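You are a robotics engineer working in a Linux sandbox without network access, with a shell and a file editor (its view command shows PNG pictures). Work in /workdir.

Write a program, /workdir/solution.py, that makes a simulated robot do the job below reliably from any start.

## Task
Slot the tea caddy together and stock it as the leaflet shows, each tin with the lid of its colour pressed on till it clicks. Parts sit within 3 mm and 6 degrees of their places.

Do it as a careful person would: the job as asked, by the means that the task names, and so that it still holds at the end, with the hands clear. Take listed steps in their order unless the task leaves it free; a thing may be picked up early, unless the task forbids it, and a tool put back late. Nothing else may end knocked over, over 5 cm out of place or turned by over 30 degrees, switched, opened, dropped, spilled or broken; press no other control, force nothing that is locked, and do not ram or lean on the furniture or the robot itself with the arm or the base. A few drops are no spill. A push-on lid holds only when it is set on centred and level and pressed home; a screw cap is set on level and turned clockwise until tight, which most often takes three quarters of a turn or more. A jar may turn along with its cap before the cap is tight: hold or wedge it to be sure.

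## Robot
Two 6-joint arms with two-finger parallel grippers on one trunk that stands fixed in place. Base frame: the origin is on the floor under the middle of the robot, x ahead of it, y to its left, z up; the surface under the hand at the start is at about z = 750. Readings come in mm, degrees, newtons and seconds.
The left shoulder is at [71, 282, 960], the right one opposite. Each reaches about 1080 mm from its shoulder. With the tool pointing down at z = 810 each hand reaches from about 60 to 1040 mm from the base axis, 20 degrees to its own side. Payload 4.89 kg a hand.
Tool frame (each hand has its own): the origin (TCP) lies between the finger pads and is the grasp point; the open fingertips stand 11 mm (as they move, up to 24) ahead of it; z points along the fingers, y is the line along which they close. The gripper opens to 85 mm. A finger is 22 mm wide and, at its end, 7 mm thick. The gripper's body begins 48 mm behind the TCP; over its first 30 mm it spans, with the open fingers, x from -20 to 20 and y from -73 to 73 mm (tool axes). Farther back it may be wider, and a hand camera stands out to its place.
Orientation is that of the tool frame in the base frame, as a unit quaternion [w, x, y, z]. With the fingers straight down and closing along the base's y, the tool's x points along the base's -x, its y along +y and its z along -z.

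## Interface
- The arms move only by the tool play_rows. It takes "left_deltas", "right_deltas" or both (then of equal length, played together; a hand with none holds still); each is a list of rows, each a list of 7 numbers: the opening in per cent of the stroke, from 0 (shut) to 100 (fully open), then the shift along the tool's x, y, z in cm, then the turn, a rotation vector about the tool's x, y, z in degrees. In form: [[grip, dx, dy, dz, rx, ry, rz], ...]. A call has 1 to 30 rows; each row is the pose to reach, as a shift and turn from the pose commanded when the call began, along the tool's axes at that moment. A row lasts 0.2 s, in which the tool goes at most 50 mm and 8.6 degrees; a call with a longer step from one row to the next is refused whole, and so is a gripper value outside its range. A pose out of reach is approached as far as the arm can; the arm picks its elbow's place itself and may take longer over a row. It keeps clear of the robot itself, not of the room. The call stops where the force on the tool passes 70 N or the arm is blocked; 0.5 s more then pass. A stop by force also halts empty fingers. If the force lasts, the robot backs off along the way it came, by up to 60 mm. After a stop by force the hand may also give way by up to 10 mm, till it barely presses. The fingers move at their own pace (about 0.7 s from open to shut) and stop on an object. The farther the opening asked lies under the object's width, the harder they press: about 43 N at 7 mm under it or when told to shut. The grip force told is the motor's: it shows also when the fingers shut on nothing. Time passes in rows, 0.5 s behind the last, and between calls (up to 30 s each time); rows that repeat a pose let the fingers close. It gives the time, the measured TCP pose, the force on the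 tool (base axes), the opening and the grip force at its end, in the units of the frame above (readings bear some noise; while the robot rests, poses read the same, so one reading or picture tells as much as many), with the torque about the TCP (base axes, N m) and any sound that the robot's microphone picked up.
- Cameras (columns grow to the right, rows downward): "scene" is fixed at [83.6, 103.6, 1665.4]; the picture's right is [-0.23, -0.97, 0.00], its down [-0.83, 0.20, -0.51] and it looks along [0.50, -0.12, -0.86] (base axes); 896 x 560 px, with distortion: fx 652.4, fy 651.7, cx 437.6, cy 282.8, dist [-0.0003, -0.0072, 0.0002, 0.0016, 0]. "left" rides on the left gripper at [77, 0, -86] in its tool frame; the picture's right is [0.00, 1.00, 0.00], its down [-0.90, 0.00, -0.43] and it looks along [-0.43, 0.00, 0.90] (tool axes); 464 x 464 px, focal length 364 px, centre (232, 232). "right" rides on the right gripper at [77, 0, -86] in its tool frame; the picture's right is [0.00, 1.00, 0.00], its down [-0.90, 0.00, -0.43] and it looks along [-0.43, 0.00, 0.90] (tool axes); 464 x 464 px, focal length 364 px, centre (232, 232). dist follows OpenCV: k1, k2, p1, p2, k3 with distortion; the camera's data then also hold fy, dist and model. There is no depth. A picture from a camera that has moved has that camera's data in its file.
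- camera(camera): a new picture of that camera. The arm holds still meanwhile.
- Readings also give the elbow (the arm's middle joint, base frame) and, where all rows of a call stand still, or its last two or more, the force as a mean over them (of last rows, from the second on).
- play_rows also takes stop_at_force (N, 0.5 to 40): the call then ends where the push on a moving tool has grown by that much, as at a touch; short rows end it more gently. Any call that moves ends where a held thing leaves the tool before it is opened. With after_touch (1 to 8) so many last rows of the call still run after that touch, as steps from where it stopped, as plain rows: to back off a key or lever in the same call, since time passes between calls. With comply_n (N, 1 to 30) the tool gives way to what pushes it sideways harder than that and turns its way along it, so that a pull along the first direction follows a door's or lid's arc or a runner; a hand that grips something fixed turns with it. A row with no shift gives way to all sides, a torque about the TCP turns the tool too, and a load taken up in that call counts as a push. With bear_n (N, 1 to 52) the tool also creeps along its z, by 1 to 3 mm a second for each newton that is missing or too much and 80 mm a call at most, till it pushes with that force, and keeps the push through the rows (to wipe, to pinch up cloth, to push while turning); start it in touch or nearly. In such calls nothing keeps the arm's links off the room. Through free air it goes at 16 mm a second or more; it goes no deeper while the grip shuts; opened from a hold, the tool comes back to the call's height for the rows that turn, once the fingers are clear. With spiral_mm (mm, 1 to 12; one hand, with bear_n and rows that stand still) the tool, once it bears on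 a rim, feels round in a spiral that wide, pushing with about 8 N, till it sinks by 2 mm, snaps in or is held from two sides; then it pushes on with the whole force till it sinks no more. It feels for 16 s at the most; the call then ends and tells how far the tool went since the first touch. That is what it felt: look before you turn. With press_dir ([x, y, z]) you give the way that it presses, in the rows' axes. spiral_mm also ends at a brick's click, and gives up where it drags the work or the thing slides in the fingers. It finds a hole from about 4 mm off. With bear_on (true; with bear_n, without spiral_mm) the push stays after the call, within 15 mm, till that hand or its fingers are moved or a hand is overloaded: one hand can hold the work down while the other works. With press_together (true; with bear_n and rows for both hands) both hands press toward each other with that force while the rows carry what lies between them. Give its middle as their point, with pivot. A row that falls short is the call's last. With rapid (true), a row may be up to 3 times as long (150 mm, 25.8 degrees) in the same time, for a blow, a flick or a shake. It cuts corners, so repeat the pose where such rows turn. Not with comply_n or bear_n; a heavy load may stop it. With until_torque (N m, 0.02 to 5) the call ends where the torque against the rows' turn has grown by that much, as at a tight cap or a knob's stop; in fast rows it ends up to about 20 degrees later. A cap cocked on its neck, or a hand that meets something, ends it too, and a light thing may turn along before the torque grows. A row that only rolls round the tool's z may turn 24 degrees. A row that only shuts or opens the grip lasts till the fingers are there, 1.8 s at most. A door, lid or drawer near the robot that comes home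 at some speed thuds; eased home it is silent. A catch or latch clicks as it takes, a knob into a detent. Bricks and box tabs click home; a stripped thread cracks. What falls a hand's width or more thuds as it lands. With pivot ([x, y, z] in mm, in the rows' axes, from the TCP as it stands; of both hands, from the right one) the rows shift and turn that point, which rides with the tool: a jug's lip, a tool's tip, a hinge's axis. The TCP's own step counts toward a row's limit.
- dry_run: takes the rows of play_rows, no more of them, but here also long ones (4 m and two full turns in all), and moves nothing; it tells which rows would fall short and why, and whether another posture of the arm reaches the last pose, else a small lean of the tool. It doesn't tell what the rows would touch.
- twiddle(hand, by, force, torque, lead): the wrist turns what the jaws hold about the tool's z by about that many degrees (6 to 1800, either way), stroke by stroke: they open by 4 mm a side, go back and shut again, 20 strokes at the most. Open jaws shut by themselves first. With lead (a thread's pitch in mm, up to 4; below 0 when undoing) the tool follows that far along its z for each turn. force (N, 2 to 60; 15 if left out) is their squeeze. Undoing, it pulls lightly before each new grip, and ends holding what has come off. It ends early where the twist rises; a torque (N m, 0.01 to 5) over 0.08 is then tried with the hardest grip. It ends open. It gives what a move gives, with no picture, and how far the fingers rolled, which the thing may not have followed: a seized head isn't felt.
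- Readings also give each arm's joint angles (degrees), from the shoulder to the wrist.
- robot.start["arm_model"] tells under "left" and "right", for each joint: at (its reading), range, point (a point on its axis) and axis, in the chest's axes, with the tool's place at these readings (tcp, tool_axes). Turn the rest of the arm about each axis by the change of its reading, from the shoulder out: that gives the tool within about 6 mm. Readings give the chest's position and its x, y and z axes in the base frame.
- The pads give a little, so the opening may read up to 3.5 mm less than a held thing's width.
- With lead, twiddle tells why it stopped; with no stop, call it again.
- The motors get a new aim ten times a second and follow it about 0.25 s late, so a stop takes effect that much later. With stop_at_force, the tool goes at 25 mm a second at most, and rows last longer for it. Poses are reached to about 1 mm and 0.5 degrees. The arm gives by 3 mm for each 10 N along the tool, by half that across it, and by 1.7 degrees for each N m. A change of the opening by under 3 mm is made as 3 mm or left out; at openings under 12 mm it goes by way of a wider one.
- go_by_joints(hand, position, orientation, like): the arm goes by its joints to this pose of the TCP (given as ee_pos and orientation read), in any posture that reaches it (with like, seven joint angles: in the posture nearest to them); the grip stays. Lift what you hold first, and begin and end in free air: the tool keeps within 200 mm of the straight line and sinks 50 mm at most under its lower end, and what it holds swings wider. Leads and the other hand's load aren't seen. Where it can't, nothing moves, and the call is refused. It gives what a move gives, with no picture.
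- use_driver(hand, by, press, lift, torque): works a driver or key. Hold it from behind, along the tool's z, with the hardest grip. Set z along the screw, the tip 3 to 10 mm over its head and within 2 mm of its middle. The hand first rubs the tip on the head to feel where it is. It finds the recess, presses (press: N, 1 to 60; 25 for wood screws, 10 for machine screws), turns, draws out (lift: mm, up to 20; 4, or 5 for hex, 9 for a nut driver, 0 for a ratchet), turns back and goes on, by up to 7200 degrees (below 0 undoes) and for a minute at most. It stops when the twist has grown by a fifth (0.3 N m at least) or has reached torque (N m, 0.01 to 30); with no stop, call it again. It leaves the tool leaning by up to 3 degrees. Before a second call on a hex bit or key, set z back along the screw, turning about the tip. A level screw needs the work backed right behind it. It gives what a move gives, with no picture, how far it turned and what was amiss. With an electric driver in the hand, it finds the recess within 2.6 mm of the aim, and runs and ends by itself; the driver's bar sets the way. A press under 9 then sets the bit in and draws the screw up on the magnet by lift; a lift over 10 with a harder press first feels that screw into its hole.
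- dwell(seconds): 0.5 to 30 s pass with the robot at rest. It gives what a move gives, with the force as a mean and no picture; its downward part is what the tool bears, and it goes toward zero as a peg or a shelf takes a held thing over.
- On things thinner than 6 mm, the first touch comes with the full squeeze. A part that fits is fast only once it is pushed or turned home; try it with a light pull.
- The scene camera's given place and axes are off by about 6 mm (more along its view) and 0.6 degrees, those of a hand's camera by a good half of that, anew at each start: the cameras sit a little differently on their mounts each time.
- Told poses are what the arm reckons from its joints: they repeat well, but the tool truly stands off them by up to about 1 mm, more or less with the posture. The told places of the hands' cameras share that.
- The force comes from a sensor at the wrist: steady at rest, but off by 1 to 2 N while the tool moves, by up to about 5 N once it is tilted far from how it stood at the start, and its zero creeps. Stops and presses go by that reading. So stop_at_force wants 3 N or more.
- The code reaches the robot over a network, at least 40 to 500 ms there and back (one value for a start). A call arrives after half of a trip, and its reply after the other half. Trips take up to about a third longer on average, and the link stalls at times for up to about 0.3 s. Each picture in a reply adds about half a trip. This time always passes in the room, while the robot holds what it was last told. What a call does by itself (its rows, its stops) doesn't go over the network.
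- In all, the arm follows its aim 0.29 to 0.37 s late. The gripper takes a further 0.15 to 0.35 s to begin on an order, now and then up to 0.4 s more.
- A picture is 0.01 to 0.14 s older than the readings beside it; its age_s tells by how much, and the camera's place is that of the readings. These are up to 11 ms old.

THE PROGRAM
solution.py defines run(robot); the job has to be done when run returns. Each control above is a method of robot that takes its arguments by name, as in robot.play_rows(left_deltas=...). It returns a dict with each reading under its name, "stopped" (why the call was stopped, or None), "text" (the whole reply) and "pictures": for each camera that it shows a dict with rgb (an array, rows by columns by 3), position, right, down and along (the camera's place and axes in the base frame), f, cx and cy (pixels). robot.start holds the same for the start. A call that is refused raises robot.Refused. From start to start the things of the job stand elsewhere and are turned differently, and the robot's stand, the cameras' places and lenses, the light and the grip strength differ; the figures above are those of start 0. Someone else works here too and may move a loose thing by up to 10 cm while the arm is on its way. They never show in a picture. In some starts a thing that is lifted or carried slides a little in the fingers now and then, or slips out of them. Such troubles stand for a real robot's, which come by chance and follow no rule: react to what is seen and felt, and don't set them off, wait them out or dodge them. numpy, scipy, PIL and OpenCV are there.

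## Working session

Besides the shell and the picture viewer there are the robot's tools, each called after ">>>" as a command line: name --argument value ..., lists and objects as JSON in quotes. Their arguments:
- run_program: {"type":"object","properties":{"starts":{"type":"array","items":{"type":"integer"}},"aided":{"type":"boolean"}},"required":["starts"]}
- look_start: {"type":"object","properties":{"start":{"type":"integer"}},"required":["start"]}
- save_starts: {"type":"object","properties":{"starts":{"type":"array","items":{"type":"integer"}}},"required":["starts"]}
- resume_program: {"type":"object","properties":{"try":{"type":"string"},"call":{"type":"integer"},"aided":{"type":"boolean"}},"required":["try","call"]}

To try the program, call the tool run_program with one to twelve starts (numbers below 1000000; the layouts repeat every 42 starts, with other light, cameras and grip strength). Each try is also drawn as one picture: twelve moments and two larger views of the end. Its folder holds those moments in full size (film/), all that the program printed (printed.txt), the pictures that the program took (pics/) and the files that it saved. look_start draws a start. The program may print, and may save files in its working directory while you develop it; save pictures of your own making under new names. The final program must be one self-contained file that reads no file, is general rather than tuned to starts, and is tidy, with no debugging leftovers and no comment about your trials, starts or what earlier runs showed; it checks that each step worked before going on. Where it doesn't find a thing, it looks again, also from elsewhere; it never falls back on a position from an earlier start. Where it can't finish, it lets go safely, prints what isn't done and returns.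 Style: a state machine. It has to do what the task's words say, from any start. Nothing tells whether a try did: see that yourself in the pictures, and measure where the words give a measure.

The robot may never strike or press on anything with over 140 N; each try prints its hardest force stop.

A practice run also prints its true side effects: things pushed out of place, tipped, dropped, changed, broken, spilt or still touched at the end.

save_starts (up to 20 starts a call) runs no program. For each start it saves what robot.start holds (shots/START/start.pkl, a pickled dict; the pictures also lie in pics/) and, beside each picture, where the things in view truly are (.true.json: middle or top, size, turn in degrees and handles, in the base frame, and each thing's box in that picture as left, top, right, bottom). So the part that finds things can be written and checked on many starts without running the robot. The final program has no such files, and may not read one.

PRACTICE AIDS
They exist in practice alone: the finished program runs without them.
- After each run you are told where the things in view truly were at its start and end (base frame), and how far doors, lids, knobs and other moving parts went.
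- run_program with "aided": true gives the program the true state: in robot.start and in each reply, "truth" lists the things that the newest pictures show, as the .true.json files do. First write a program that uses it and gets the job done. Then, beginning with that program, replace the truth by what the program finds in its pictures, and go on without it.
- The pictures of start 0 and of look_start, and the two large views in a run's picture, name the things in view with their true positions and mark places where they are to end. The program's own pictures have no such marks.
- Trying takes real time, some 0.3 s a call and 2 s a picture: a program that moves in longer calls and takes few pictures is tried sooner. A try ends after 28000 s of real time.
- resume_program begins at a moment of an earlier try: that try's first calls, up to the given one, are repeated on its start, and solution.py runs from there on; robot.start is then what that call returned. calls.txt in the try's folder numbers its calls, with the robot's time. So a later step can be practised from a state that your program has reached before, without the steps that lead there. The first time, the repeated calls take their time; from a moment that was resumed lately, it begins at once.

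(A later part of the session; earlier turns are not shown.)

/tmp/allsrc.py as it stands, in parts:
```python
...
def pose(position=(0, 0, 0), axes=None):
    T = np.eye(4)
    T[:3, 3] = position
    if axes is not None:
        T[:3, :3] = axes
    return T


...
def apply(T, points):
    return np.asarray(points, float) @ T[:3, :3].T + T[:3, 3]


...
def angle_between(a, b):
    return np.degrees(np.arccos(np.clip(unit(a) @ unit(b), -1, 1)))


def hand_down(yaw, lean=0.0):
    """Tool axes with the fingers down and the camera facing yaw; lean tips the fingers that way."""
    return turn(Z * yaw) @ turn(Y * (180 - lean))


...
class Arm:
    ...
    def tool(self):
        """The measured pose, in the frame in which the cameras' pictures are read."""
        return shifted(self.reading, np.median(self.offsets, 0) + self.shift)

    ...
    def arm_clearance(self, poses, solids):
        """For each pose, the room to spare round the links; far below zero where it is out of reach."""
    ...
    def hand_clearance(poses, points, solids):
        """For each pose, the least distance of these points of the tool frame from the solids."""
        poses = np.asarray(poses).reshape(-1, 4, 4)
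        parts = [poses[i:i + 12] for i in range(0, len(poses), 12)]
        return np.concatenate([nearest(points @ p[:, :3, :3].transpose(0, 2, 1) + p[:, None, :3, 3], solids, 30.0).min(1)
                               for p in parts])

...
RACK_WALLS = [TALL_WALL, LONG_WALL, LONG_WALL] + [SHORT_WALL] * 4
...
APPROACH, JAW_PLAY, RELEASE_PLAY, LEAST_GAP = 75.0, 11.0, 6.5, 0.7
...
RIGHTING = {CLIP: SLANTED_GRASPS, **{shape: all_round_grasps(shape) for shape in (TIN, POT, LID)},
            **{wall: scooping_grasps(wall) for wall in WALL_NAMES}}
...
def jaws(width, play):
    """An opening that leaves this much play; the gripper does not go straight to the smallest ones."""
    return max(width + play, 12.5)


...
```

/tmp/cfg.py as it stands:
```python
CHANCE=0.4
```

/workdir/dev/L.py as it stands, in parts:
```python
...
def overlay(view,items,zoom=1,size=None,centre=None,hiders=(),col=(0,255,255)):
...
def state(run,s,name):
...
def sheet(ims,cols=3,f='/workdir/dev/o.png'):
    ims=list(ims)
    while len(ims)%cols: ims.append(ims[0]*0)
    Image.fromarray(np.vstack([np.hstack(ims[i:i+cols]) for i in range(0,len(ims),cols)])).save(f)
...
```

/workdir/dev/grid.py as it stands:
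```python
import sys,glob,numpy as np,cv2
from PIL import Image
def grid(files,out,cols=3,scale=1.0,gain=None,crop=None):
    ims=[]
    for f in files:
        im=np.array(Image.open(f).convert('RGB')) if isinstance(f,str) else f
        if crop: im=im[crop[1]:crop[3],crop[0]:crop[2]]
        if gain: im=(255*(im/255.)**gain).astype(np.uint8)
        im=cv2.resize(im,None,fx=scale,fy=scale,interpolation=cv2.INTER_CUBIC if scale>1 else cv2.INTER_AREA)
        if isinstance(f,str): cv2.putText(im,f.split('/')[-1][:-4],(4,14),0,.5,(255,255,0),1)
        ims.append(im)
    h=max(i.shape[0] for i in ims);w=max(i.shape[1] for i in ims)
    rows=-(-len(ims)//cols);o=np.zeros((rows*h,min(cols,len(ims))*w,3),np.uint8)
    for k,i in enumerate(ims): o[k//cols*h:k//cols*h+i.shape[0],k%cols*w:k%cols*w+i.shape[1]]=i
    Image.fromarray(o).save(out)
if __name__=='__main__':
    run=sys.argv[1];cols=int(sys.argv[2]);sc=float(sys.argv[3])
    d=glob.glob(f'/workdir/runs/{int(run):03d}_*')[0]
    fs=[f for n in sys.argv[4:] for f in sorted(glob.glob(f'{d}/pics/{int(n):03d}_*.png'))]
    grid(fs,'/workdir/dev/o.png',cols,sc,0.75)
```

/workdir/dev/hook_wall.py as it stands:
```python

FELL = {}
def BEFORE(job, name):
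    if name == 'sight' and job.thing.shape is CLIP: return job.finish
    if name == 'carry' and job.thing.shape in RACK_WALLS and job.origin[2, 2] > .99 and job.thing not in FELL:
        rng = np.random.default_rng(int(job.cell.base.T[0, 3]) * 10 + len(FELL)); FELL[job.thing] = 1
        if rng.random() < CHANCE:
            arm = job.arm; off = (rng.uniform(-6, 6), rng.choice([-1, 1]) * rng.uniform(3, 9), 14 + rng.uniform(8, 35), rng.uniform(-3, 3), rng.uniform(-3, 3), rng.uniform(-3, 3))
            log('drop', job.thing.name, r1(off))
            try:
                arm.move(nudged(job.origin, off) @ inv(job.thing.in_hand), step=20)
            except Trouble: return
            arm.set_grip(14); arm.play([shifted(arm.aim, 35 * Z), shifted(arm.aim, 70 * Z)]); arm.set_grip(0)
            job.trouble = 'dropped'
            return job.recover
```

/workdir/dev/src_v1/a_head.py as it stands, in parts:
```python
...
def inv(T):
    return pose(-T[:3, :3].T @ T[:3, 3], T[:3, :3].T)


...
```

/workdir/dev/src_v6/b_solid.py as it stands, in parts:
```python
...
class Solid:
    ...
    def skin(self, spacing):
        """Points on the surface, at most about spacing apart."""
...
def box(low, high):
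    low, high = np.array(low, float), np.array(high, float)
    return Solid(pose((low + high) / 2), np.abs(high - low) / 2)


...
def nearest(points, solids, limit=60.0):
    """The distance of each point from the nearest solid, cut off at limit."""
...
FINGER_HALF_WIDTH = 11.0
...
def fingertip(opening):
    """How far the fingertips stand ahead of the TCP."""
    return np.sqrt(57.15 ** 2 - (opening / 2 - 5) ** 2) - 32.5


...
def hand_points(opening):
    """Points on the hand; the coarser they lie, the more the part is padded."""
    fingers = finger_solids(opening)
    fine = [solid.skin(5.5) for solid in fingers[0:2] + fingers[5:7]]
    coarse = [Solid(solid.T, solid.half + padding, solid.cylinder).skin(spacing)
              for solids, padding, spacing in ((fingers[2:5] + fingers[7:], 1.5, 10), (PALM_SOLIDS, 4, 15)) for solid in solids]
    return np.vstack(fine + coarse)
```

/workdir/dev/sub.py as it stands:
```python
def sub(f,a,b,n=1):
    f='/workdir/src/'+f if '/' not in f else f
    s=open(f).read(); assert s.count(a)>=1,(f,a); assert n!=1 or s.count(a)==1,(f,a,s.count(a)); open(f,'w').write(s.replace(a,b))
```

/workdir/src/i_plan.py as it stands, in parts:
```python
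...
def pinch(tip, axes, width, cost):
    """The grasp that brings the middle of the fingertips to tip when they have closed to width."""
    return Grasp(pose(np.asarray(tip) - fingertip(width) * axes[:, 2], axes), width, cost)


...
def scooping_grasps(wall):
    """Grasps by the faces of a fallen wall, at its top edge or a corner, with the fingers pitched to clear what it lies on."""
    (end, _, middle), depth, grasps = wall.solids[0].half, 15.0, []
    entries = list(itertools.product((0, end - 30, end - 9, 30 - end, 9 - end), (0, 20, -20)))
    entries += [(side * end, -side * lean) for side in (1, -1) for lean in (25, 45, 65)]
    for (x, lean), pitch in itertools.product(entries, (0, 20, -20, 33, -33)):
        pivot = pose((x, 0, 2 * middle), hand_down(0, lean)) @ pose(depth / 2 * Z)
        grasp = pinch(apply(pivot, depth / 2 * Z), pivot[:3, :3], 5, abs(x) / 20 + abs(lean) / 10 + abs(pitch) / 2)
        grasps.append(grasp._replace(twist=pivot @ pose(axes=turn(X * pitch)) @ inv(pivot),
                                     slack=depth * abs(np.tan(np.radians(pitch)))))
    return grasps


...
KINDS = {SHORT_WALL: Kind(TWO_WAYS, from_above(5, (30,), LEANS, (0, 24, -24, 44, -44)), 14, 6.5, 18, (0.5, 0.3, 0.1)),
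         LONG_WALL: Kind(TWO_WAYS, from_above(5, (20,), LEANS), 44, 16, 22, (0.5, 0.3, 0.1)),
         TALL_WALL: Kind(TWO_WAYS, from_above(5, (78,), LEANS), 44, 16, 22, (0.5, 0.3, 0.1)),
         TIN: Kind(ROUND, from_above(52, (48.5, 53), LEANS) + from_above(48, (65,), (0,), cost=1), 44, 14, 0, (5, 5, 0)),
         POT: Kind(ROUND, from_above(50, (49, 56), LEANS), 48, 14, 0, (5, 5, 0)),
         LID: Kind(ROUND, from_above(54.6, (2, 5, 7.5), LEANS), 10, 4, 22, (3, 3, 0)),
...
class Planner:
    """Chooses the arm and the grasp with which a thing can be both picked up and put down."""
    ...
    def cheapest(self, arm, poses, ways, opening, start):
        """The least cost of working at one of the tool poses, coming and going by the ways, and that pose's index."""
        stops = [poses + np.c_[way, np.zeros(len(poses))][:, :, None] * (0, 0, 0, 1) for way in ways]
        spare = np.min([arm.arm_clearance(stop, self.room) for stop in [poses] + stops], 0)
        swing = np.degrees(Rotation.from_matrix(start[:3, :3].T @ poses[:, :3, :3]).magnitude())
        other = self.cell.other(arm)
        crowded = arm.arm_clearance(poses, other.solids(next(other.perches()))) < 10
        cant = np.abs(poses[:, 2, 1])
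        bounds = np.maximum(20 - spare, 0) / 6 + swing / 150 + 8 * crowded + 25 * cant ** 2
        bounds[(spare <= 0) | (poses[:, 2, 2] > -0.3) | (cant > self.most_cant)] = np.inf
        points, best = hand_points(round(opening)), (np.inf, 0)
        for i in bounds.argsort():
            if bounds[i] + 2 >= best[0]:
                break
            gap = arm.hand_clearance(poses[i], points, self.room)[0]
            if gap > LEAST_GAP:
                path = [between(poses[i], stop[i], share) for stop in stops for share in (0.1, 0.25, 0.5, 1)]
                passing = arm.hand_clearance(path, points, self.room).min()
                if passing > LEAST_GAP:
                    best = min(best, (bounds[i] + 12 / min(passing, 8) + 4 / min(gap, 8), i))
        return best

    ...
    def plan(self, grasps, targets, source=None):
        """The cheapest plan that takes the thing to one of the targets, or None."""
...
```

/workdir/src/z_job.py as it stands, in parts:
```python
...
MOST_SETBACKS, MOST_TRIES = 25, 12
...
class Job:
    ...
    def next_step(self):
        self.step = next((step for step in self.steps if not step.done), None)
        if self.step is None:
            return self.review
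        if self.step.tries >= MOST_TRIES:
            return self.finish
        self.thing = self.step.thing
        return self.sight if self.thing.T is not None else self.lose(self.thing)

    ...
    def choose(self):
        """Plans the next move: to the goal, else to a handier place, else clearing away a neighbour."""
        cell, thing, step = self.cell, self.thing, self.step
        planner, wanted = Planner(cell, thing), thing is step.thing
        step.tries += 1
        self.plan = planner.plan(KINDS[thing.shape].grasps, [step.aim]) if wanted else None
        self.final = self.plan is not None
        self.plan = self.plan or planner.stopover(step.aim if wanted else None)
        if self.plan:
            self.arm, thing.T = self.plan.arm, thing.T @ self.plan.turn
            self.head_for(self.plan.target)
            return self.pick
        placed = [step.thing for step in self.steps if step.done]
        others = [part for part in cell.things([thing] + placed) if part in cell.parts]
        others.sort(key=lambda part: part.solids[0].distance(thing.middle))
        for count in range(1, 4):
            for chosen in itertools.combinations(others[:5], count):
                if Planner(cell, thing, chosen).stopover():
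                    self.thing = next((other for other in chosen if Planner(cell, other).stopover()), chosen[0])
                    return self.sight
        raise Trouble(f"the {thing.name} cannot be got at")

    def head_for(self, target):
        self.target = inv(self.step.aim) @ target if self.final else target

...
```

```bash
cd /workdir/dev; python - <<'E'
from sub import sub
sub('b_solid.py','''    return np.vstack(fine + coarse)
''','''    return np.vstack(fine + coarse)


def jaw_points(opening):
    """Points round the room between the pads."""
    tip = fingertip(opening)
    return box((-FINGER_HALF_WIDTH, -opening / 2, tip - 37.5), (FINGER_HALF_WIDTH, opening / 2, tip)).skin(4.5)
''')
sub('i_plan.py','''        points, best = hand_points(round(opening)), (np.inf, 0)
''','''        points, best = hand_points(round(opening)), (np.inf, 0)
        if self.thing.shape in RACK_WALLS:
            points = np.vstack([points, jaw_points(opening)])
''')
sub('z_job.py','''        """Plans the next move: to the goal, else to a handier place, else clearing away a neighbour."""''',
'''        """Plans the next move: to the goal, else with a wall that is alike, else to a handier place, else of a neighbour."""''')
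sub('z_job.py','''        self.final = self.plan is not None
        self.plan = self.plan or''','''        self.final = self.plan is not None
        if wanted and not self.final and self.swap_walls():
            return self.next_step
        self.plan = self.plan or''')
sub('z_job.py','''    def head_for(self, target):''','''    def swap_walls(self):
        """Lets a wall of the same kind that is easy to get at do for the step's own. Returns whether there is one."""
        step, wall = self.step, self.step.thing
        if wall.shape not in RACK_WALLS or nearest(apply(step.aim, wall.shape.skin), wall.solids).min() < 20:
            return False
        for later in self.steps:
            alike = later.thing.shape is wall.shape and later.thing is not wall and later.thing.T is not None
            if alike and not later.done and Planner(self.cell, later.thing).plan(KINDS[wall.shape].grasps, [step.aim]):
                step.thing, later.thing = later.thing, wall
                return True
        return False

    def head_for(self, target):''')
E
cat > t63.py <<'E'
from L import *
import sys
def chain(j):
    c=j.cell;c.unexplored=[]
    for it in range(30):
        j.step=next((s for s in j.steps if not s.done),None)
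        if j.step.thing.shape not in RACK_WALLS: print('walls done');return
        j.thing=j.step.thing
        while True:
            t=time.time()
            try: nxt=j.choose().__name__
            except Trouble as e: print('TROUBLE',e);return
            if nxt!='sight':break
            print(' neighbour',j.thing.name,apply(inv(c.rack.T),j.thing.T[:3,3]))
        if nxt=='next_step': print(' swap',round(time.time()-t,1));continue
        r=j.plan;p=j.thing;tool=p.T@r.grasp.twist@r.grasp.tool
        print(p.name,apply(inv(c.rack.T),p.T[:3,3]),'final' if j.final else 'stop',r.arm.hand,round(r.cost,1),'w',r.grasp.width,r.opening,r.grasp.tool[:3,3],'z',tool[:3,2],'->',apply(inv(c.table.T),r.target[:3,3]),round(angle_between(r.target[:3,2],Z)),round(time.time()-t,1))
        p.T=j.destination;j.step.done=j.final
for a in sys.argv[1:]:
    r,s,n=a.split(',');print('==',a);j=state(r,s,n)
    for st in j.steps: st.tries=0
    chain(j)
E
python t63.py 27,31,079_recover 27,20,079_choose 27,14,058_choose; ls ../runs/027_start14 | grep state | head -30
```

```text
Still running in the background as job /tmp/bash_jobs.1000/edd890a3dbc4 (pid 17434).
```

```bash
cat /tmp/bash_jobs.1000/edd890a3dbc4/stdout /tmp/bash_jobs.1000/edd890a3dbc4/stderr; nproc; top -bn1 | head -15
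```

```text
2
top - 02:06:45 up  8:15,  0 users,  load average: 1.00, 0.91, 0.68
Tasks: 82 total, 2 running, 80 sleep, 0 d-sleep, 0 stopped, 0 zombie
%Cpu(s): 50.0 us,  2.4 sy,  0.0 ni, 47.6 id,  0.0 wa,  0.0 hi,  0.0 si,  0.0 st 
MiB Mem :   3984.7 total,   3491.5 free,    387.8 used,    354.0 buff/cache     
MiB Swap:      0.0 total,      0.0 free,      0.0 used.   3596.9 avail Mem 

  PID USER      PR  NI    VIRT    RES    SHR S  %CPU  %MEM     TIME+ COMMAND
17438 agent     20   0  482628  88000  46044 R 104.1   2.2   9:47.75 python3.13
    1 root      10 -10   66968  14588  10076 S   0.0   0.4   2:32.50 process_a+
    2 root      20   0       0      0      0 S   0.0   0.0   0:00.01 kthreadd
    3 root      20   0       0      0      0 S   0.0   0.0   0:00.00 pool_work+
    4 root       0 -20       0      0      0 I   0.0   0.0   0:00.00 kworker/R+
    5 root       0 -20       0      0      0 I   0.0   0.0   0:00.00 kworker/R+
    6 root       0 -20       0      0      0 I   0.0   0.0   0:00.00 kworker/R+
    7 root       0 -20       0      0      0 I   0.0   0.0   0:00.00 kworker/R+
```

```bash
kill -- -$(cat /tmp/bash_jobs.1000/edd890a3dbc4/pid); cd /workdir/dev; sed -i 's/        while True:/        for _ in range(4):/' t63.py; sed -i "s/        if nxt=='next_step'/        if nxt=='sight': return\n        if nxt=='next_step'/" t63.py; timeout 300 python -u t63.py 27,31,079_recover 27,20,079_choose
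```

```text
== 27,31,079_recover
 swap 0.9
short wall [68.52 -0.02  8.11] final left 4.7 w 5 16.0 [-0.   0.  54.6] z [ 0.02 -0.02 -1.  ] -> [ 92.24 147.55   9.91] 0 0.0
 swap 0.7
short wall [34. -0.  8.] final left 4.6 w 5 16.0 [-0.   0.  54.6] z [-0.  0. -1.] -> [160.07 152.29   9.98] 0 0.0
 swap 0.7
short wall [0. 0. 8.] final left 4.6 w 5 16.0 [-0.   0.  54.6] z [-0.  0. -1.] -> [227.91 157.03  10.04] 0 0.0
short wall [130.2   -5.68  24.5 ] stop left 9.0 w 54.0 65.0 [ -0.   -19.05  27.  ] z [ 0. -0. -1.] -> [ 48.47 538.59   2.5 ] 90 5.0
short wall [-164.47  136.49    2.5 ] stop left 40.5 w 5 21.459553513993036 [-50.    0.   63.6] z [ 0.32 -0.88 -0.34] -> [267.68 381.69   8.  ] 0 3.9
short wall [68.  0.  8.] final left 4.6 w 5 16.0 [-0.   0.  54.6] z [-0.  0. -1.] -> [295.74 161.77  10.11] 0 0.0
long wall [-34.  -0.   8.] final left 7.3 w 5 16.0 [-0.   0.  44.6] z [-0.  0. -1.] -> [198.72  86.83  20.04] 0 0.1
 neighbour tall wall [-102.   -0.    8.]
tall wall [-102.   -0.    8.] stop left 4.6 w 5 16.0 [ -0.    0.  102.6] z [-0.  0. -1.] -> [233.81 384.75   8.  ] 0 0.0
long wall [-68.  -0.   8.] final left 5.3 w 5 16.0 [-0.   0.  44.6] z [-0.  0. -1.] -> [193.98 154.66  20.01] 0 0.0
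tall wall [34.  0.  8.] final left 5.1 w 5 16.0 [ -0.    0.  102.6] z [-0.  0. -1.] -> [189.24 222.5   19.98] 0 0.0
walls done
== 27,20,079_choose
 swap 3.0
short wall [34. -0.  8.] final left 15.6 w 5 16.0 [39.14  0.   56.15] z [ 0.    0.62 -0.79] -> [ 72.89 163.23  10.37] 0 0.9
 swap 2.1
short wall [-0. -0.  8.] final left 9.3 w 5 16.0 [-11.55   0.    56.88] z [ 0.    0.47 -0.88] -> [140.82 160.14  10.26] 0 0.2
 neighbour short wall [68. -0.  8.]
 neighbour short wall [104.31   8.12  19.45]
 neighbour short wall [68. -0.  8.]
 neighbour short wall [104.31   8.12  19.45]
```

```bash
cd /workdir/dev; python - <<'E'
from sub import sub
sub('i_plan.py','''    entries = list(itertools.product((0, end - 30, end - 9, 30 - end, 9 - end), (0, 20, -20)))
    entries += [(side * end, -side * lean) for side in (1, -1) for lean in (25, 45, 65)]
    for (x, lean), pitch in itertools.product(entries, (0, 20, -20, 33, -33)):
        pivot = pose((x, 0, 2 * middle), hand_down(0, lean)) @ pose(depth / 2 * Z)
        grasp = pinch(apply(pivot, depth / 2 * Z), pivot[:3, :3], 5, abs(x) / 20 + abs(lean) / 10 + abs(pitch) / 2)
''','''    entries = list(itertools.product((0, end - 30, end - 9, 30 - end, 9 - end), [2 * middle], (0, 20, -20)))
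    entries += [(side * end, z, -side * lean) for side in (1, -1)
                for z, lean in ((2 * middle, 25), (2 * middle, 45), (2 * middle, 65), (middle, 50), (middle, 65), (16, 65))]
    for (x, z, lean), pitch in itertools.product(entries, (0, 20, -20, 33, -33)):
        pivot = pose((x, 0, z), hand_down(0, lean)) @ pose(depth / 2 * Z)
        grasp = pinch(apply(pivot, depth / 2 * Z), pivot[:3, :3], 5, abs(x) / 20 + abs(lean) / 10 + abs(pitch) / 2)
''')
sub('z_job.py','''        step.tries += 1
''','''        step.tries += 1
        if step.tries > MOST_TRIES:
            return self.finish
''')
sub('z_job.py','''        if self.step.tries >= MOST_TRIES:
            return self.finish
''','')
E
timeout 300 python -u t63.py 27,20,079_choose; grep -n "tries" ../src/z_job.py
```

```text
== 27,20,079_choose
 swap 3.0
short wall [34. -0.  8.] final left 15.6 w 5 16.0 [39.14  0.   56.15] z [ 0.    0.62 -0.79] -> [ 72.89 163.23  10.37] 0 1.2
 swap 2.6
short wall [-0. -0.  8.] final left 9.3 w 5 16.0 [-11.55   0.    56.88] z [ 0.    0.47 -0.88] -> [140.82 160.14  10.26] 0 0.2
 neighbour short wall [68. -0.  8.]
 neighbour short wall [104.31   8.12  19.45]
 neighbour short wall [68. -0.  8.]
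 neighbour short wall [104.31   8.12  19.45]
22:        self.tries = self.presses = 0
249:        step.tries += 1
250:        if step.tries > MOST_TRIES:
504:            if step.thing.shape in (CLIP, LID, POT) and step.tries < MOST_TRIES:
507:                    step.done, step.tries = False, step.tries + 4
```

```bash
cd /workdir/dev; cat > t64.py <<'E'
from L import *
j=state(27,20,'079_choose');c=j.cell;p=j.step.thing
print(inv(c.rack.T)@p.T)
for q in c.parts[3:5]: q.T=None
pl=Planner(c,p);res=[]
for g in RIGHTING[p.shape]:
    for tn in pl.turns:
        T=p.T@tn@g.twist@g.tool;op=jaws(g.width+g.slack,RELEASE_PLAY)
        h=c.left.hand_clearance(T,hand_points(round(op)),pl.room)[0];jp=c.left.hand_clearance(T,jaw_points(op),pl.room)[0]
        res.append((min(h,jp),h,jp,g.tool[:3,3].round(),g.tool[:3,2].round(2),round(op),T[2,2].round(2),[a.arm_clearance(T,pl.room)[0].round() for a in c.arms]))
res.sort(key=lambda r:-r[0])
for r in res[:16]: print(*[np.round(x,2) for x in r])
E
timeout 300 python -u t64.py
```

```text
[[  0.     0.73  -0.68 104.31]
 [ -1.     0.    -0.     8.12]
 [ -0.     0.68   0.73  19.45]
 [  0.     0.     0.     1.  ]]
0.25 0.25 0.47 [89.  0. 20.] [-0.91  0.   -0.42] 17 -0.52 [ 31. -12.]
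-0.86 -0.86 -0.8 [89.  0. 20.] [-0.91  0.   -0.42] 21 -0.63 [50. 11.]
-0.86 -0.86 -0.8 [-89.   0.  20.] [ 0.91  0.   -0.42] 21 -0.63 [50. 11.]
-1.42 -1.42 0.47 [-89.   0.  20.] [ 0.91  0.   -0.42] 17 -0.52 [ 31. -12.]
-1.89 -1.89 3.96 [89.  0. 31.] [-0.91  0.   -0.42] 17 -0.52 [28. -4.]
-1.89 -1.89 3.96 [-89.   0.  31.] [ 0.91  0.   -0.42] 17 -0.52 [28. -4.]
-1.92 -1.92 1.34 [89.  0. 31.] [-0.91  0.   -0.42] 21 -0.63 [  -55. -1000.]
-1.92 -1.92 1.34 [-89.   0.  31.] [ 0.91  0.   -0.42] 21 -0.63 [  -55. -1000.]
-1.96 -1.96 5.05 [-87.   0.  33.] [ 0.77  0.   -0.64] 17 -0.68 [  -62. -1000.]
-1.96 -1.96 8.83 [89.  0. 20.] [-0.91  0.   -0.42] 21 -0.63 [  -52. -1000.]
-1.96 -1.96 8.83 [-89.   0.  20.] [ 0.91  0.   -0.42] 21 -0.63 [  -52. -1000.]
-1.98 -1.98 5.05 [87.  0. 33.] [-0.77  0.   -0.64] 17 -0.68 [  -62. -1000.]
-2.03 2.04 -2.03 [71.  0. 64.] [ 0.  0. -1.] 21 -0.99 [   50. -1000.]
-2.03 2.04 -2.03 [-71.   0.  64.] [ 0.  0. -1.] 21 -0.99 [   50. -1000.]
-2.04 0.22 -2.04 [84.  0. 63.] [-0.42  0.   -0.91] 17 -0.86 [   33. -1000.]
-2.04 -1.96 -2.04 [-84.   0.  63.] [ 0.42  0.   -0.91] 17 -0.86 [-1000. -1000.]
```

```bash
cd /workdir/dev; sed -i 's/(middle, 50), (middle, 65), (16, 65))/(middle, 65), (12, 65))/' ../src/i_plan.py; timeout 300 python -u t64.py | head -5;  timeout 300 python -u t63.py 27,20,079_choose
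```

```text
[[  0.     0.73  -0.68 104.31]
 [ -1.     0.    -0.     8.12]
 [ -0.     0.68   0.73  19.45]
 [  0.     0.     0.     1.  ]]
-0.98 -0.98 -0.81 [89.  0. 16.] [-0.91  0.   -0.42] 17 -0.52 [ 32. -14.]
== 27,20,079_choose
 swap 3.7
short wall [34. -0.  8.] final left 15.6 w 5 16.0 [39.14  0.   56.15] z [ 0.    0.62 -0.79] -> [ 72.89 163.23  10.37] 0 0.9
 swap 2.7
short wall [-0. -0.  8.] final left 9.3 w 5 16.0 [-11.55   0.    56.88] z [ 0.    0.47 -0.88] -> [140.82 160.14  10.26] 0 0.2
 neighbour short wall [68. -0.  8.]
 neighbour short wall [104.31   8.12  19.45]
 neighbour short wall [68. -0.  8.]
 neighbour short wall [104.31   8.12  19.45]Traceback (most recent call last):
  File "/workdir/dev/t64.py", line 12, in <module>
    for r in res[:16]: print(*[np.round(x,2) for x in r])
                       ~~~~~^^^^^^^^^^^^^^^^^^^^^^^^^^^^^
BrokenPipeError: [Errno 32] Broken pipe
```

```bash
cd /workdir/dev; python - <<'E'
from sub import sub
sub('i_plan.py','''(2 * middle, 65), (middle, 65), (12, 65))]''','''(2 * middle, 65), (18, 65))]''')
E
timeout 300 python -u t63.py 27,20,079_choose 27,14,058_choose; cd ..; echo "CHANCE=0.3" > /tmp/cfg.py; ./build.sh "dev/hook.py dev/hook_wall.py /tmp/cfg.py"
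```

```text
== 27,20,079_choose
 swap 3.9
short wall [34. -0.  8.] final left 15.6 w 5 16.0 [39.14  0.   56.15] z [ 0.    0.62 -0.79] -> [ 72.89 163.23  10.37] 0 1.1
 swap 2.9
short wall [-0. -0.  8.] final left 9.3 w 5 16.0 [-11.55   0.    56.88] z [ 0.    0.47 -0.88] -> [140.82 160.14  10.26] 0 0.2
 neighbour short wall [68. -0.  8.]
 neighbour short wall [104.31   8.12  19.45]
 neighbour short wall [68. -0.  8.]
 neighbour short wall [104.31   8.12  19.45]
== 27,14,058_chooseTraceback (most recent call last):
  File "/workdir/dev/t63.py", line 21, in <module>
    r,s,n=a.split(',');print('==',a);j=state(r,s,n)
                                       ~~~~~^^^^^^^
  File "/workdir/dev/L.py", line 63, in state
    f=name if '/' in name else glob.glob(f'/workdir/runs/{int(run):03d}_start{s}/state_{name}*')[0]
                               ~~~~~~~~~~~~~~~~~~~~~~~~~~~~~~~~~~~~~~~~~~~~~~~~~~~~~~~~~~~~~~~~~^^^
IndexError: list index out of range
```

>>> run_program --starts '[14,31,44,47]'

```text
start 14: the program ran to its end; ended at 547 s after 239 calls; force stops 0; side effects: none; picture: runs/028_start14/film.png
truly, at the start (base frame, mm): caddy base middle [438.0, 94.0, 760.0], turned -47.0 degrees; short wall middle [643.0, 262.0, 785.0], turned 45.0 degrees; short wall middle [668.0, 238.0, 785.0], turned 45.0 degrees; short wall middle [692.0, 214.0, 785.0], turned 45.0 degrees; short wall middle [716.0, 189.0, 785.0], turned 45.0 degrees; long wall middle [619.0, 286.0, 780.0], turned 45.0 degrees; long wall middle [595.0, 310.0, 780.0], turned 45.0 degrees; tall wall middle [571.0, 334.0, 810.0], turned 45.0 degrees; green tea tin middle [725.0, -67.0, 793.0], turned -45.0 degrees; red tea tin middle [953.0, -56.0, 787.0], turned -118.0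 degrees; yellow tea tin middle [809.0, 109.0, 787.0], turned -144.0 degrees; white pot middle [830.0, -55.0, 800.0], turned -145.0 degrees; white name clip middle [564.0, -176.0, 755.0], turned 96.0 degrees; brown pot middle [762.0, 32.0, 800.0], turned 56.0 degrees; brown name clip middle [655.0, -88.0, 766.0], turned 36.0 degrees; blue pot middle [915.0, 69.0, 794.0], turned -44.0 degrees
truly, at the end (base frame, mm): caddy base middle [438.0, 94.0, 760.0], turned -47.0 degrees; short wall middle [507.0, 19.0, 787.0], turned 43.0 degrees; short wall middle [461.0, 69.0, 787.0], turned 43.0 degrees; short wall middle [415.0, 119.0, 787.0], turned 43.0 degrees; short wall middle [369.0, 169.0, 787.0], turned 43.0 degrees; long wall middle [388.0, 48.0, 792.0], turned 133.0 degrees; long wall middle [438.0, 94.0, 792.0], turned 133.0 degrees; tall wall middle [489.0, 140.0, 822.0], turned 133.0 degrees; green tea tin middle [725.0, -67.0, 793.0], turned -45.0 degrees; red tea tin middle [953.0, -56.0, 787.0], turned -118.0 degrees; yellow tea tin middle [809.0, 109.0, 787.0], turned -144.0 degrees; white pot middle [830.0, -55.0, 800.0], turned -145.0 degrees; white name clip middle [564.0, -176.0, 755.0], turned 96.0 degrees; brown pot middle [762.0, 32.0, 800.0], turned 56.0 degrees; brown name clip middle [655.0, -88.0, 766.0], turned 36.0 degrees; blue pot middle [915.0, 69.0, 794.0], turned -44.0 degrees
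Not done: white name clip, brown name clip, blue name clip, green tin, red tin, yellow tin, green lid, red lid, yellow lid, white pot, brown pot, blue pot (the long wall is not to be found).
239 calls survey@145 replan@161

start 31: the program ran to its end; ended at 400 s after 168 calls; force stops 0; side effects: none; picture: runs/028_start31/film.png
truly, at the start (base frame, mm): caddy base middle [439.0, 135.0, 760.0], turned -41.0 degrees; short wall middle [608.0, 296.0, 785.0], turned 40.0 degrees; short wall middle [629.0, 269.0, 785.0], turned 40.0 degrees; short wall middle [651.0, 243.0, 785.0], turned 40.0 degrees; short wall middle [673.0, 217.0, 785.0], turned 40.0 degrees; long wall middle [586.0, 322.0, 780.0], turned 40.0 degrees; long wall middle [564.0, 348.0, 780.0], turned 40.0 degrees; tall wall middle [542.0, 374.0, 810.0], turned 40.0 degrees; green tea tin middle [689.0, -32.0, 793.0], turned -45.0 degrees; red tea tin middle [888.0, 136.0, 787.0], turned 63.0 degrees; yellow tea tin middle [762.0, 195.0, 787.0], turned -46.0 degrees; white pot middle [750.0, -100.0, 800.0], turned 143.0 degrees; white name clip middle [693.0, -233.0, 764.0], turned -65.0 degrees; brown pot middle [682.0, 84.0, 800.0], turned -79.0 degrees; brown name clip middle [649.0, -256.0, 760.0], turned -47.0 degrees; blue pot middle [803.0, -47.0, 800.0], turned -158.0 degrees
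truly, at the end (base frame, mm): caddy base middle [439.0, 135.0, 760.0], turned -41.0 degrees; short wall middle [414.0, 158.0, 787.0], turned 49.0 degrees; short wall middle [363.0, 202.0, 787.0], turned 49.0 degrees; short wall middle [650.0, 245.0, 785.0], turned 40.0 degrees; short wall middle [663.0, 231.0, 789.0], turned 40.0 degrees; long wall middle [586.0, 322.0, 780.0], turned 40.0 degrees; long wall middle [564.0, 348.0, 780.0], turned 40.0 degrees; tall wall middle [542.0, 374.0, 810.0], turned 40.0 degrees; green tea tin middle [689.0, -32.0, 793.0], turned -45.0 degrees; red tea tin middle [888.0, 136.0, 787.0], turned 63.0 degrees; yellow tea tin middle [762.0, 195.0, 787.0], turned -46.0 degrees; white pot middle [750.0, -100.0, 800.0], turned 143.0 degrees; white name clip middle [693.0, -233.0, 764.0], turned -65.0 degrees; brown pot middle [682.0, 84.0, 800.0], turned -79.0 degrees; brown name clip middle [649.0, -256.0, 760.0], turned -47.0 degrees; blue pot middle [803.0, -47.0, 800.0], turned -158.0 degrees
Not done: short wall, short wall, long wall, long wall, tall wall, white name clip, brown name clip, blue name clip, green tin, red tin, yellow tin, green lid, red lid, yellow lid, white pot, brown pot, blue pot (dropped).
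168 calls survey@64

start 44: the program ran to its end; ended at 419 s after 208 calls; force stops 0; side effects: none; picture: runs/028_start44/film.png
truly, at the start (base frame, mm): caddy base middle [448.0, 216.0, 760.0], turned -45.0 degrees; short wall middle [608.0, 368.0, 785.0], turned 45.0 degrees; short wall middle [632.0, 344.0, 785.0], turned 45.0 degrees; short wall middle [656.0, 320.0, 785.0], turned 45.0 degrees; short wall middle [680.0, 296.0, 785.0], turned 45.0 degrees; long wall middle [584.0, 392.0, 780.0], turned 45.0 degrees; long wall middle [560.0, 416.0, 780.0], turned 45.0 degrees; tall wall middle [536.0, 440.0, 810.0], turned 45.0 degrees; green tea tin middle [689.0, 39.0, 793.0], turned -45.0 degrees; red tea tin middle [797.0, 25.0, 793.0], turned 161.0 degrees; yellow tea tin middle [900.0, 226.0, 787.0], turned 110.0 degrees; white pot middle [707.0, -191.0, 794.0], turned 109.0 degrees; white name clip middle [556.0, -35.0, 766.0], turned 158.0 degrees; brown pot middle [721.0, 128.0, 800.0], turned 120.0 degrees; brown name clip middle [572.0, -116.0, 760.0], turned 140.0 degrees; blue pot middle [694.0, -64.0, 800.0], turned 48.0 degrees
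truly, at the end (base frame, mm): caddy base middle [448.0, 216.0, 760.0], turned -45.0 degrees; short wall middle [520.0, 143.0, 787.0], turned 45.0 degrees; short wall middle [473.0, 191.0, 787.0], turned 45.0 degrees; short wall middle [425.0, 239.0, 787.0], turned 45.0 degrees; short wall middle [377.0, 288.0, 787.0], turned 45.0 degrees; long wall middle [401.0, 167.0, 792.0], turned -45.0 degrees; long wall middle [449.0, 215.0, 792.0], turned 135.0 degrees; tall wall middle [497.0, 263.0, 822.0], turned 135.0 degrees; green tea tin middle [689.0, 39.0, 793.0], turned -45.0 degrees; red tea tin middle [797.0, 25.0, 793.0], turned 161.0 degrees; yellow tea tin middle [900.0, 226.0, 787.0], turned 110.0 degrees; white pot middle [707.0, -191.0, 794.0], turned 109.0 degrees; white name clip middle [556.0, -35.0, 766.0], turned 158.0 degrees; brown pot middle [721.0, 128.0, 800.0], turned 120.0 degrees; brown name clip middle [572.0, -116.0, 760.0], turned 140.0 degrees; blue pot middle [694.0, -64.0, 800.0], turned 48.0 degrees
Not done: white name clip, brown name clip, blue name clip, green tin, red tin, yellow tin, green lid, red lid, yellow lid, white pot, brown pot, blue pot (dropped).
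208 calls

start 47: the program ran to its end; ended at 1133 s after 406 calls; force stops 0; side effects: none; picture: runs/028_start47/film.png
truly, at the start (base frame, mm): caddy base middle [500.0, 87.0, 760.0], turned -42.0 degrees; short wall middle [688.0, 233.0, 785.0], turned 46.0 degrees; short wall middle [712.0, 209.0, 785.0], turned 46.0 degrees; short wall middle [737.0, 185.0, 785.0], turned 46.0 degrees; short wall middle [761.0, 162.0, 785.0], turned 46.0 degrees; long wall middle [664.0, 257.0, 780.0], turned 46.0 degrees; long wall middle [640.0, 280.0, 780.0], turned 46.0 degrees; tall wall middle [615.0, 304.0, 810.0], turned 46.0 degrees; green tea tin middle [760.0, -103.0, 793.0], turned -45.0 degrees; red tea tin middle [873.0, -212.0, 787.0], turned 158.0 degrees; yellow tea tin middle [549.0, -161.0, 790.0], turned 36.0 degrees; white pot middle [774.0, -233.0, 800.0], turned 105.0 degrees; white name clip middle [869.0, 49.0, 760.0], turned -125.0 degrees; brown pot middle [967.0, 24.0, 794.0], turned 61.0 degrees; brown name clip middle [628.0, -230.0, 755.0], turned 143.0 degrees; blue pot middle [871.0, 165.0, 794.0], turned -13.0 degrees
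truly, at the end (base frame, mm): caddy base middle [498.0, 85.0, 760.0], turned -41.0 degrees; short wall middle [473.0, 108.0, 787.0], turned 49.0 degrees; short wall middle [422.0, 153.0, 787.0], turned 49.0 degrees; short wall middle [524.0, 63.0, 787.0], turned -131.0 degrees; short wall middle [576.0, 18.0, 787.0], turned -131.0 degrees; long wall middle [454.0, 34.0, 792.0], turned 139.0 degrees; long wall middle [499.0, 85.0, 792.0], turned -41.0 degrees; tall wall middle [544.0, 137.0, 822.0], turned -41.0 degrees; green tea tin middle [760.0, -103.0, 793.0], turned -45.0 degrees; red tea tin middle [873.0, -212.0, 787.0], turned 158.0 degrees; yellow tea tin middle [549.0, -161.0, 790.0], turned 36.0 degrees; white pot middle [774.0, -233.0, 800.0], turned 105.0 degrees; white name clip middle [869.0, 49.0, 760.0], turned -125.0 degrees; brown pot middle [967.0, 24.0, 794.0], turned 61.0 degrees; brown name clip middle [628.0, -230.0, 755.0], turned 143.0 degrees; blue pot middle [871.0, 165.0, 794.0], turned -13.0 degrees
Not done: white name clip, brown name clip, blue name clip, green tin, red tin, yellow tin, green lid, red lid, yellow lid, white pot, brown pot, blue pot (the short wall is not to be found).
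406 calls survey@69 survey@92 survey@101 survey@109 survey@133 survey@208 survey@234 survey@280 survey@306
```

```bash
cd /workdir; python dev/sum.py 28; grep -v "fit_level\|   fit \|error\|fit_held" runs/028_start47/log.txt | sed -n 5,90p | cut -c1-150
```

```text
028_start14 worst 0 stopovers 2: survey@145 long wall?; [0.81  90]; replan@161 long wall
028_start31 worst 0 stopovers 0: survey@64 short wall?; [0.88 , 7]
028_start44 worst 0 stopovers 1: 
028_start47 worst 0 stopovers 5: survey@69 short wall?; [0.91  90]; survey@92 short wall?; [0.76  92]; survey@101 short wall?; [0.21 , 2]; survey@109 short wall?; [0.84 , 6]; survey@133 short wall?; [0.56  80]; [0.86  90]; survey@208 short wall?; [0.77  91]; survey@234 short wall?; [0.93 , 0]; survey@280 short wall?; [0.8  91]; survey@306 short wall?; [0.91 , 0]
   find green lid 16 0.93 ([484.9, 309.3, 6.0], 0)
   find red lid 16 0.94 ([403.9, 129.1, 6.0], 0)
   find yellow lid 16 0.99 ([628.2, 329.9, 5.0], 6)
   find green tin 16 0.83 ([489.1, 214.1, 6.0], 0)
   find red tin 16 0.93 ([646.1, 216.1, 0.0], 0)
   find yellow tin 16 0.91 ([381.1, 28.1, 4.7], 8)
   find white pot 16 0.95 ([591.1, 132.1, 6.0], 0)
   find brown pot 16 0.95 ([546.3, 450.2, -0.0], 0)
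   find blue pot 16 0.91 ([377.8, 481.7, 0.0], 0)
   find white name clip 16 0.9 ([458.4, 398.1, 0.0], 0)
   find brown name clip 16 0.83 ([484.3, 41.4, 5.5], 90)
   find blue name clip 16 0.88 ([560.0, 287.1, 6.0], 0)
   balance right -0.007
   calibrate right [-1.3, -1.2, 0.7, 0.0, 0.1, 0.4] [0.8, 1.8, 1.0]
sight short wall call 50 pic 24 t 115 
   plan left final 4.6 lean 0 open 16.0
drop short wall [-1.7, 3.1, 26.8, 0.0, 1.3, -2.5]
sight short wall call 64 pic 26 t 150 
survey short wall call 69 pic 28 t 162 the short wall is not to be found
   find short wall 3 0.91 ([279.0, 404.5, 24.5], 90)
sight short wall call 76 pic 31 t 177 
sight short wall call 78 pic 32 t 200 
   plan left final 4.6 lean 0 open 16.0
drop short wall [3.3, 6.5, 42.8, 0.6, 1.6, -1.2]
sight short wall call 90 pic 34 t 226 
survey short wall call 92 pic 35 t 231 the short wall is not to be found
   find short wall 3 0.76 ([509.3, 450.8, 55.2], 92)
sight short wall call 99 pic 38 t 244 
survey short wall call 101 pic 39 t 270 the short wall is not to be found
   find short wall 3 0.21 ([269.4, 390.7, 7.6], 2)
survey short wall call 109 pic 42 t 296 the short wall is not to be found
   find short wall 11 0.84 ([69.0, 158.0, 10.0], 6)
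sight short wall call 128 pic 50 t 378 
survey short wall call 133 pic 52 t 392 the short wall is not to be found
   find short wall 3 0.56 ([268.3, 404.3, 27.1], 80)
   find short wall 4 0.86 ([265.2, 404.4, 29.6], 90)
sight short wall call 141 pic 56 t 423 
sight short wall call 147 pic 58 t 447 
   plan left final 4.6 lean 0 open 16.0
   feel 6 True -0.7 [0.0, 0.2, 0.3]
   feel 18 True -0.7 [-0.6, 0.3, 0.4]
   follow base True [1.0, 0.2]
sight short wall call 167 pic 62 t 499 
sight short wall call 169 pic 63 t 503 
   plan left final 4.6 lean 0 open 16.0
   feel 6 True -0.9 [-0.1, 0.1, 1.6]
   feel 18 True -1.1 [-0.8, 0.3, 0.3]
   follow base True [1.6, 0.3]
sight short wall call 188 pic 67 t 546 
   plan left STOPOVER 9.8 lean 0 open 65.0
   feel 6 True -7.3 [-0.1, 0.8, 0.6]
sight short wall call 203 pic 70 t 592 
survey short wall call 208 pic 72 t 604 the short wall is not to be found
   find short wall 3 0.77 ([46.9, 350.8, 3.3], 91)
sight short wall call 215 pic 75 t 623 
   plan left STOPOVER 45.8 lean 90 open 25.74111389796266
   feel 6 True 1.5 [0.6, 0.1, 0.8]
sight short wall call 229 pic 78 t 674 
survey short wall call 234 pic 80 t 687 the short wall is not to be found
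   find short wall 3 0.93 ([235.6, 391.6, 7.5], 0)
sight short wall call 241 pic 83 t 702 
   plan left final 4.6 lean 0 open 16.0
   feel 6 True 0.3 [0.1, 1.2, 0.2]
   feel 18 True -0.4 [-0.4, 0.2, 1.0]
sight short wall call 260 pic 87 t 743 
   plan left STOPOVER 9.6 lean 0 open 65.0
   feel 6 True -7.0 [-0.5, 0.4, 1.1]
sight short wall call 275 pic 90 t 794 
survey short wall call 280 pic 92 t 808 the short wall is not to be found
   find short wall 3 0.8 ([47.5, 350.0, 3.1], 91)
sight short wall call 287 pic 95 t 826 
   plan left STOPOVER 46.0 lean 90 open 25.74111389796266
   feel 6 True 1.1 [0.8, -1.3, 1.8]
sight short wall call 301 pic 98 t 875 
survey short wall call 306 pic 100 t 888 the short wall is not to be found
   find short wall 3 0.91 ([269.3, 392.5, 7.8], 0)
sight short wall call 313 pic 103 t 902 
   plan left final 4.6 lean 0 open 16.0
   feel 6 True -0.9 [-0.6, 0.9, 1.2]
   feel 18 True -1.0 [-1.5, 1.1, 1.9]
sight long wall call 332 pic 107 t 945 
   plan left final 8.2 lean 1 open 16.0
   feel 6 True -0.2 [0.0, -0.2, 0.1]
   feel 22 True -0.8 [-0.9, 0.1, -0.5]
sight long wall call 349 pic 111 t 988 
sight tall wall call 351 pic 112 t 994 
```

```bash
cd /workdir; grep -v "fit_level\|error\|fit_held" runs/028_start31/log.txt | sed -n 19,60p | cut -c1-150; cd dev; cat > t65.py <<'E'
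from L import *
fs=sorted(glob.glob('/workdir/runs/028_start31/state_*choose*'));j=state(28,31,fs[-1]);c=j.cell
for p in c.parts[:7]:
    T=inv(c.rack.T)@p.T; print(p.name,p is j.step.thing,p is j.thing,T[:3,3],T[:3,0],T[:3,2])
j=state(28,31,sorted(glob.glob('/workdir/runs/028_start31/state_*find_stock*'))[1])
sheet([overlay(v,[(p.shape,p.T) for p in c.parts[5:7]],2,500,c.parts[5].middle) for v in j.views],3)
E
python t65.py
```

```text
sight short wall call 49 pic 24 t 101 
   fit short wall 1 0.89 [0.2, 0.1]
   plan left final 4.6 lean 0 open 16.0
   fit short wall 2 0.93 [0.3, 0.3]
drop short wall [0.7, -3.0, 48.6, 2.6, 0.8, -2.4]
sight short wall call 62 pic 26 t 132 
   fit short wall 1 0.21 [5.9, 0.6]
survey short wall call 64 pic 27 t 136 the short wall is not to be found
   find short wall 3 0.88 ([268.3, 381.8, 7.8], 7)
sight short wall call 71 pic 30 t 149 
   fit short wall 1 0.84 [0.4, 0.1]
sight short wall call 73 pic 31 t 174 
   fit short wall 1 0.9 [0.3, 0.1]
   plan left final 5.8 lean 0 open 16.0
   fit short wall 2 0.93 [0.2, 0.2]
drop short wall [3.6, -6.2, 43.0, 2.0, 2.7, 0.6]
sight short wall call 85 pic 33 t 199 
   fit short wall 1 0.9 [1.9, 0.2]
   plan left final 6.0 lean 0 open 16.0
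   fit short wall 2 0.94 [0.2, 0.3]
   feel 6 True -0.0 [-0.1, -1.5, 0.0]
   feel 18 True -0.0 [-0.2, -1.5, 0.2]
   fit short wall 1 0.88 [0.5, 0.3]
sight short wall call 104 pic 37 t 238 
   fit short wall 1 0.62 [1.3, 0.4]
   fit short wall 2 0.95 [0.2, 5.7]
sight short wall call 108 pic 39 t 246 
   fit short wall 1 0.89 [0.2, 0.0]
   plan left final 4.6 lean 0 open 16.0
   fit short wall 2 0.9 [0.3, 0.3]
drop short wall [-5.6, -3.5, 31.6, 1.0, 2.8, -1.9]
sight short wall call 120 pic 41 t 272 
   fit short wall 1 0.87 [6.1, 0.4]
   plan left final 4.6 lean 0 open 16.0
   fit short wall 2 0.89 [0.4, 0.4]
   feel 6 True 2.0 [-0.6, -1.9, 0.2]
   feel 18 True 0.9 [-1.1, -1.4, 0.9]
   fit short wall 1 0.9 [0.6, 0.3]
sight short wall call 139 pic 45 t 311 
   fit short wall 1 1.0 [0.2, 0.3]
sight short wall call 141 pic 46 t 314 
   fit short wall 1 0.98 [0.8, 0.9]
tall wall False False [-102.   -0.    8.] [-0.  1. -0.] [0. 0. 1.]
long wall False False [-68.  -0.   8.] [-0.  1. -0.] [0. 0. 1.]
long wall False False [-34.  -0.   8.] [-0.  1. -0.] [0. 0. 1.]
short wall False False [ -18.31 -237.54   10.02] [-0.16  0.99 -0.  ] [-0. -0.  1.]
short wall False False [ -85.46 -248.26    9.96] [-0.16  0.99 -0.  ] [-0. -0.  1.]
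short wall False False [68.77 -0.04  8.03] [ 0.  1. -0.] [-0.12  0.    0.99]
short wall True True [69.46  0.24  8.5 ] [-0.01  1.    0.01] [-0.13 -0.01  0.99]
```

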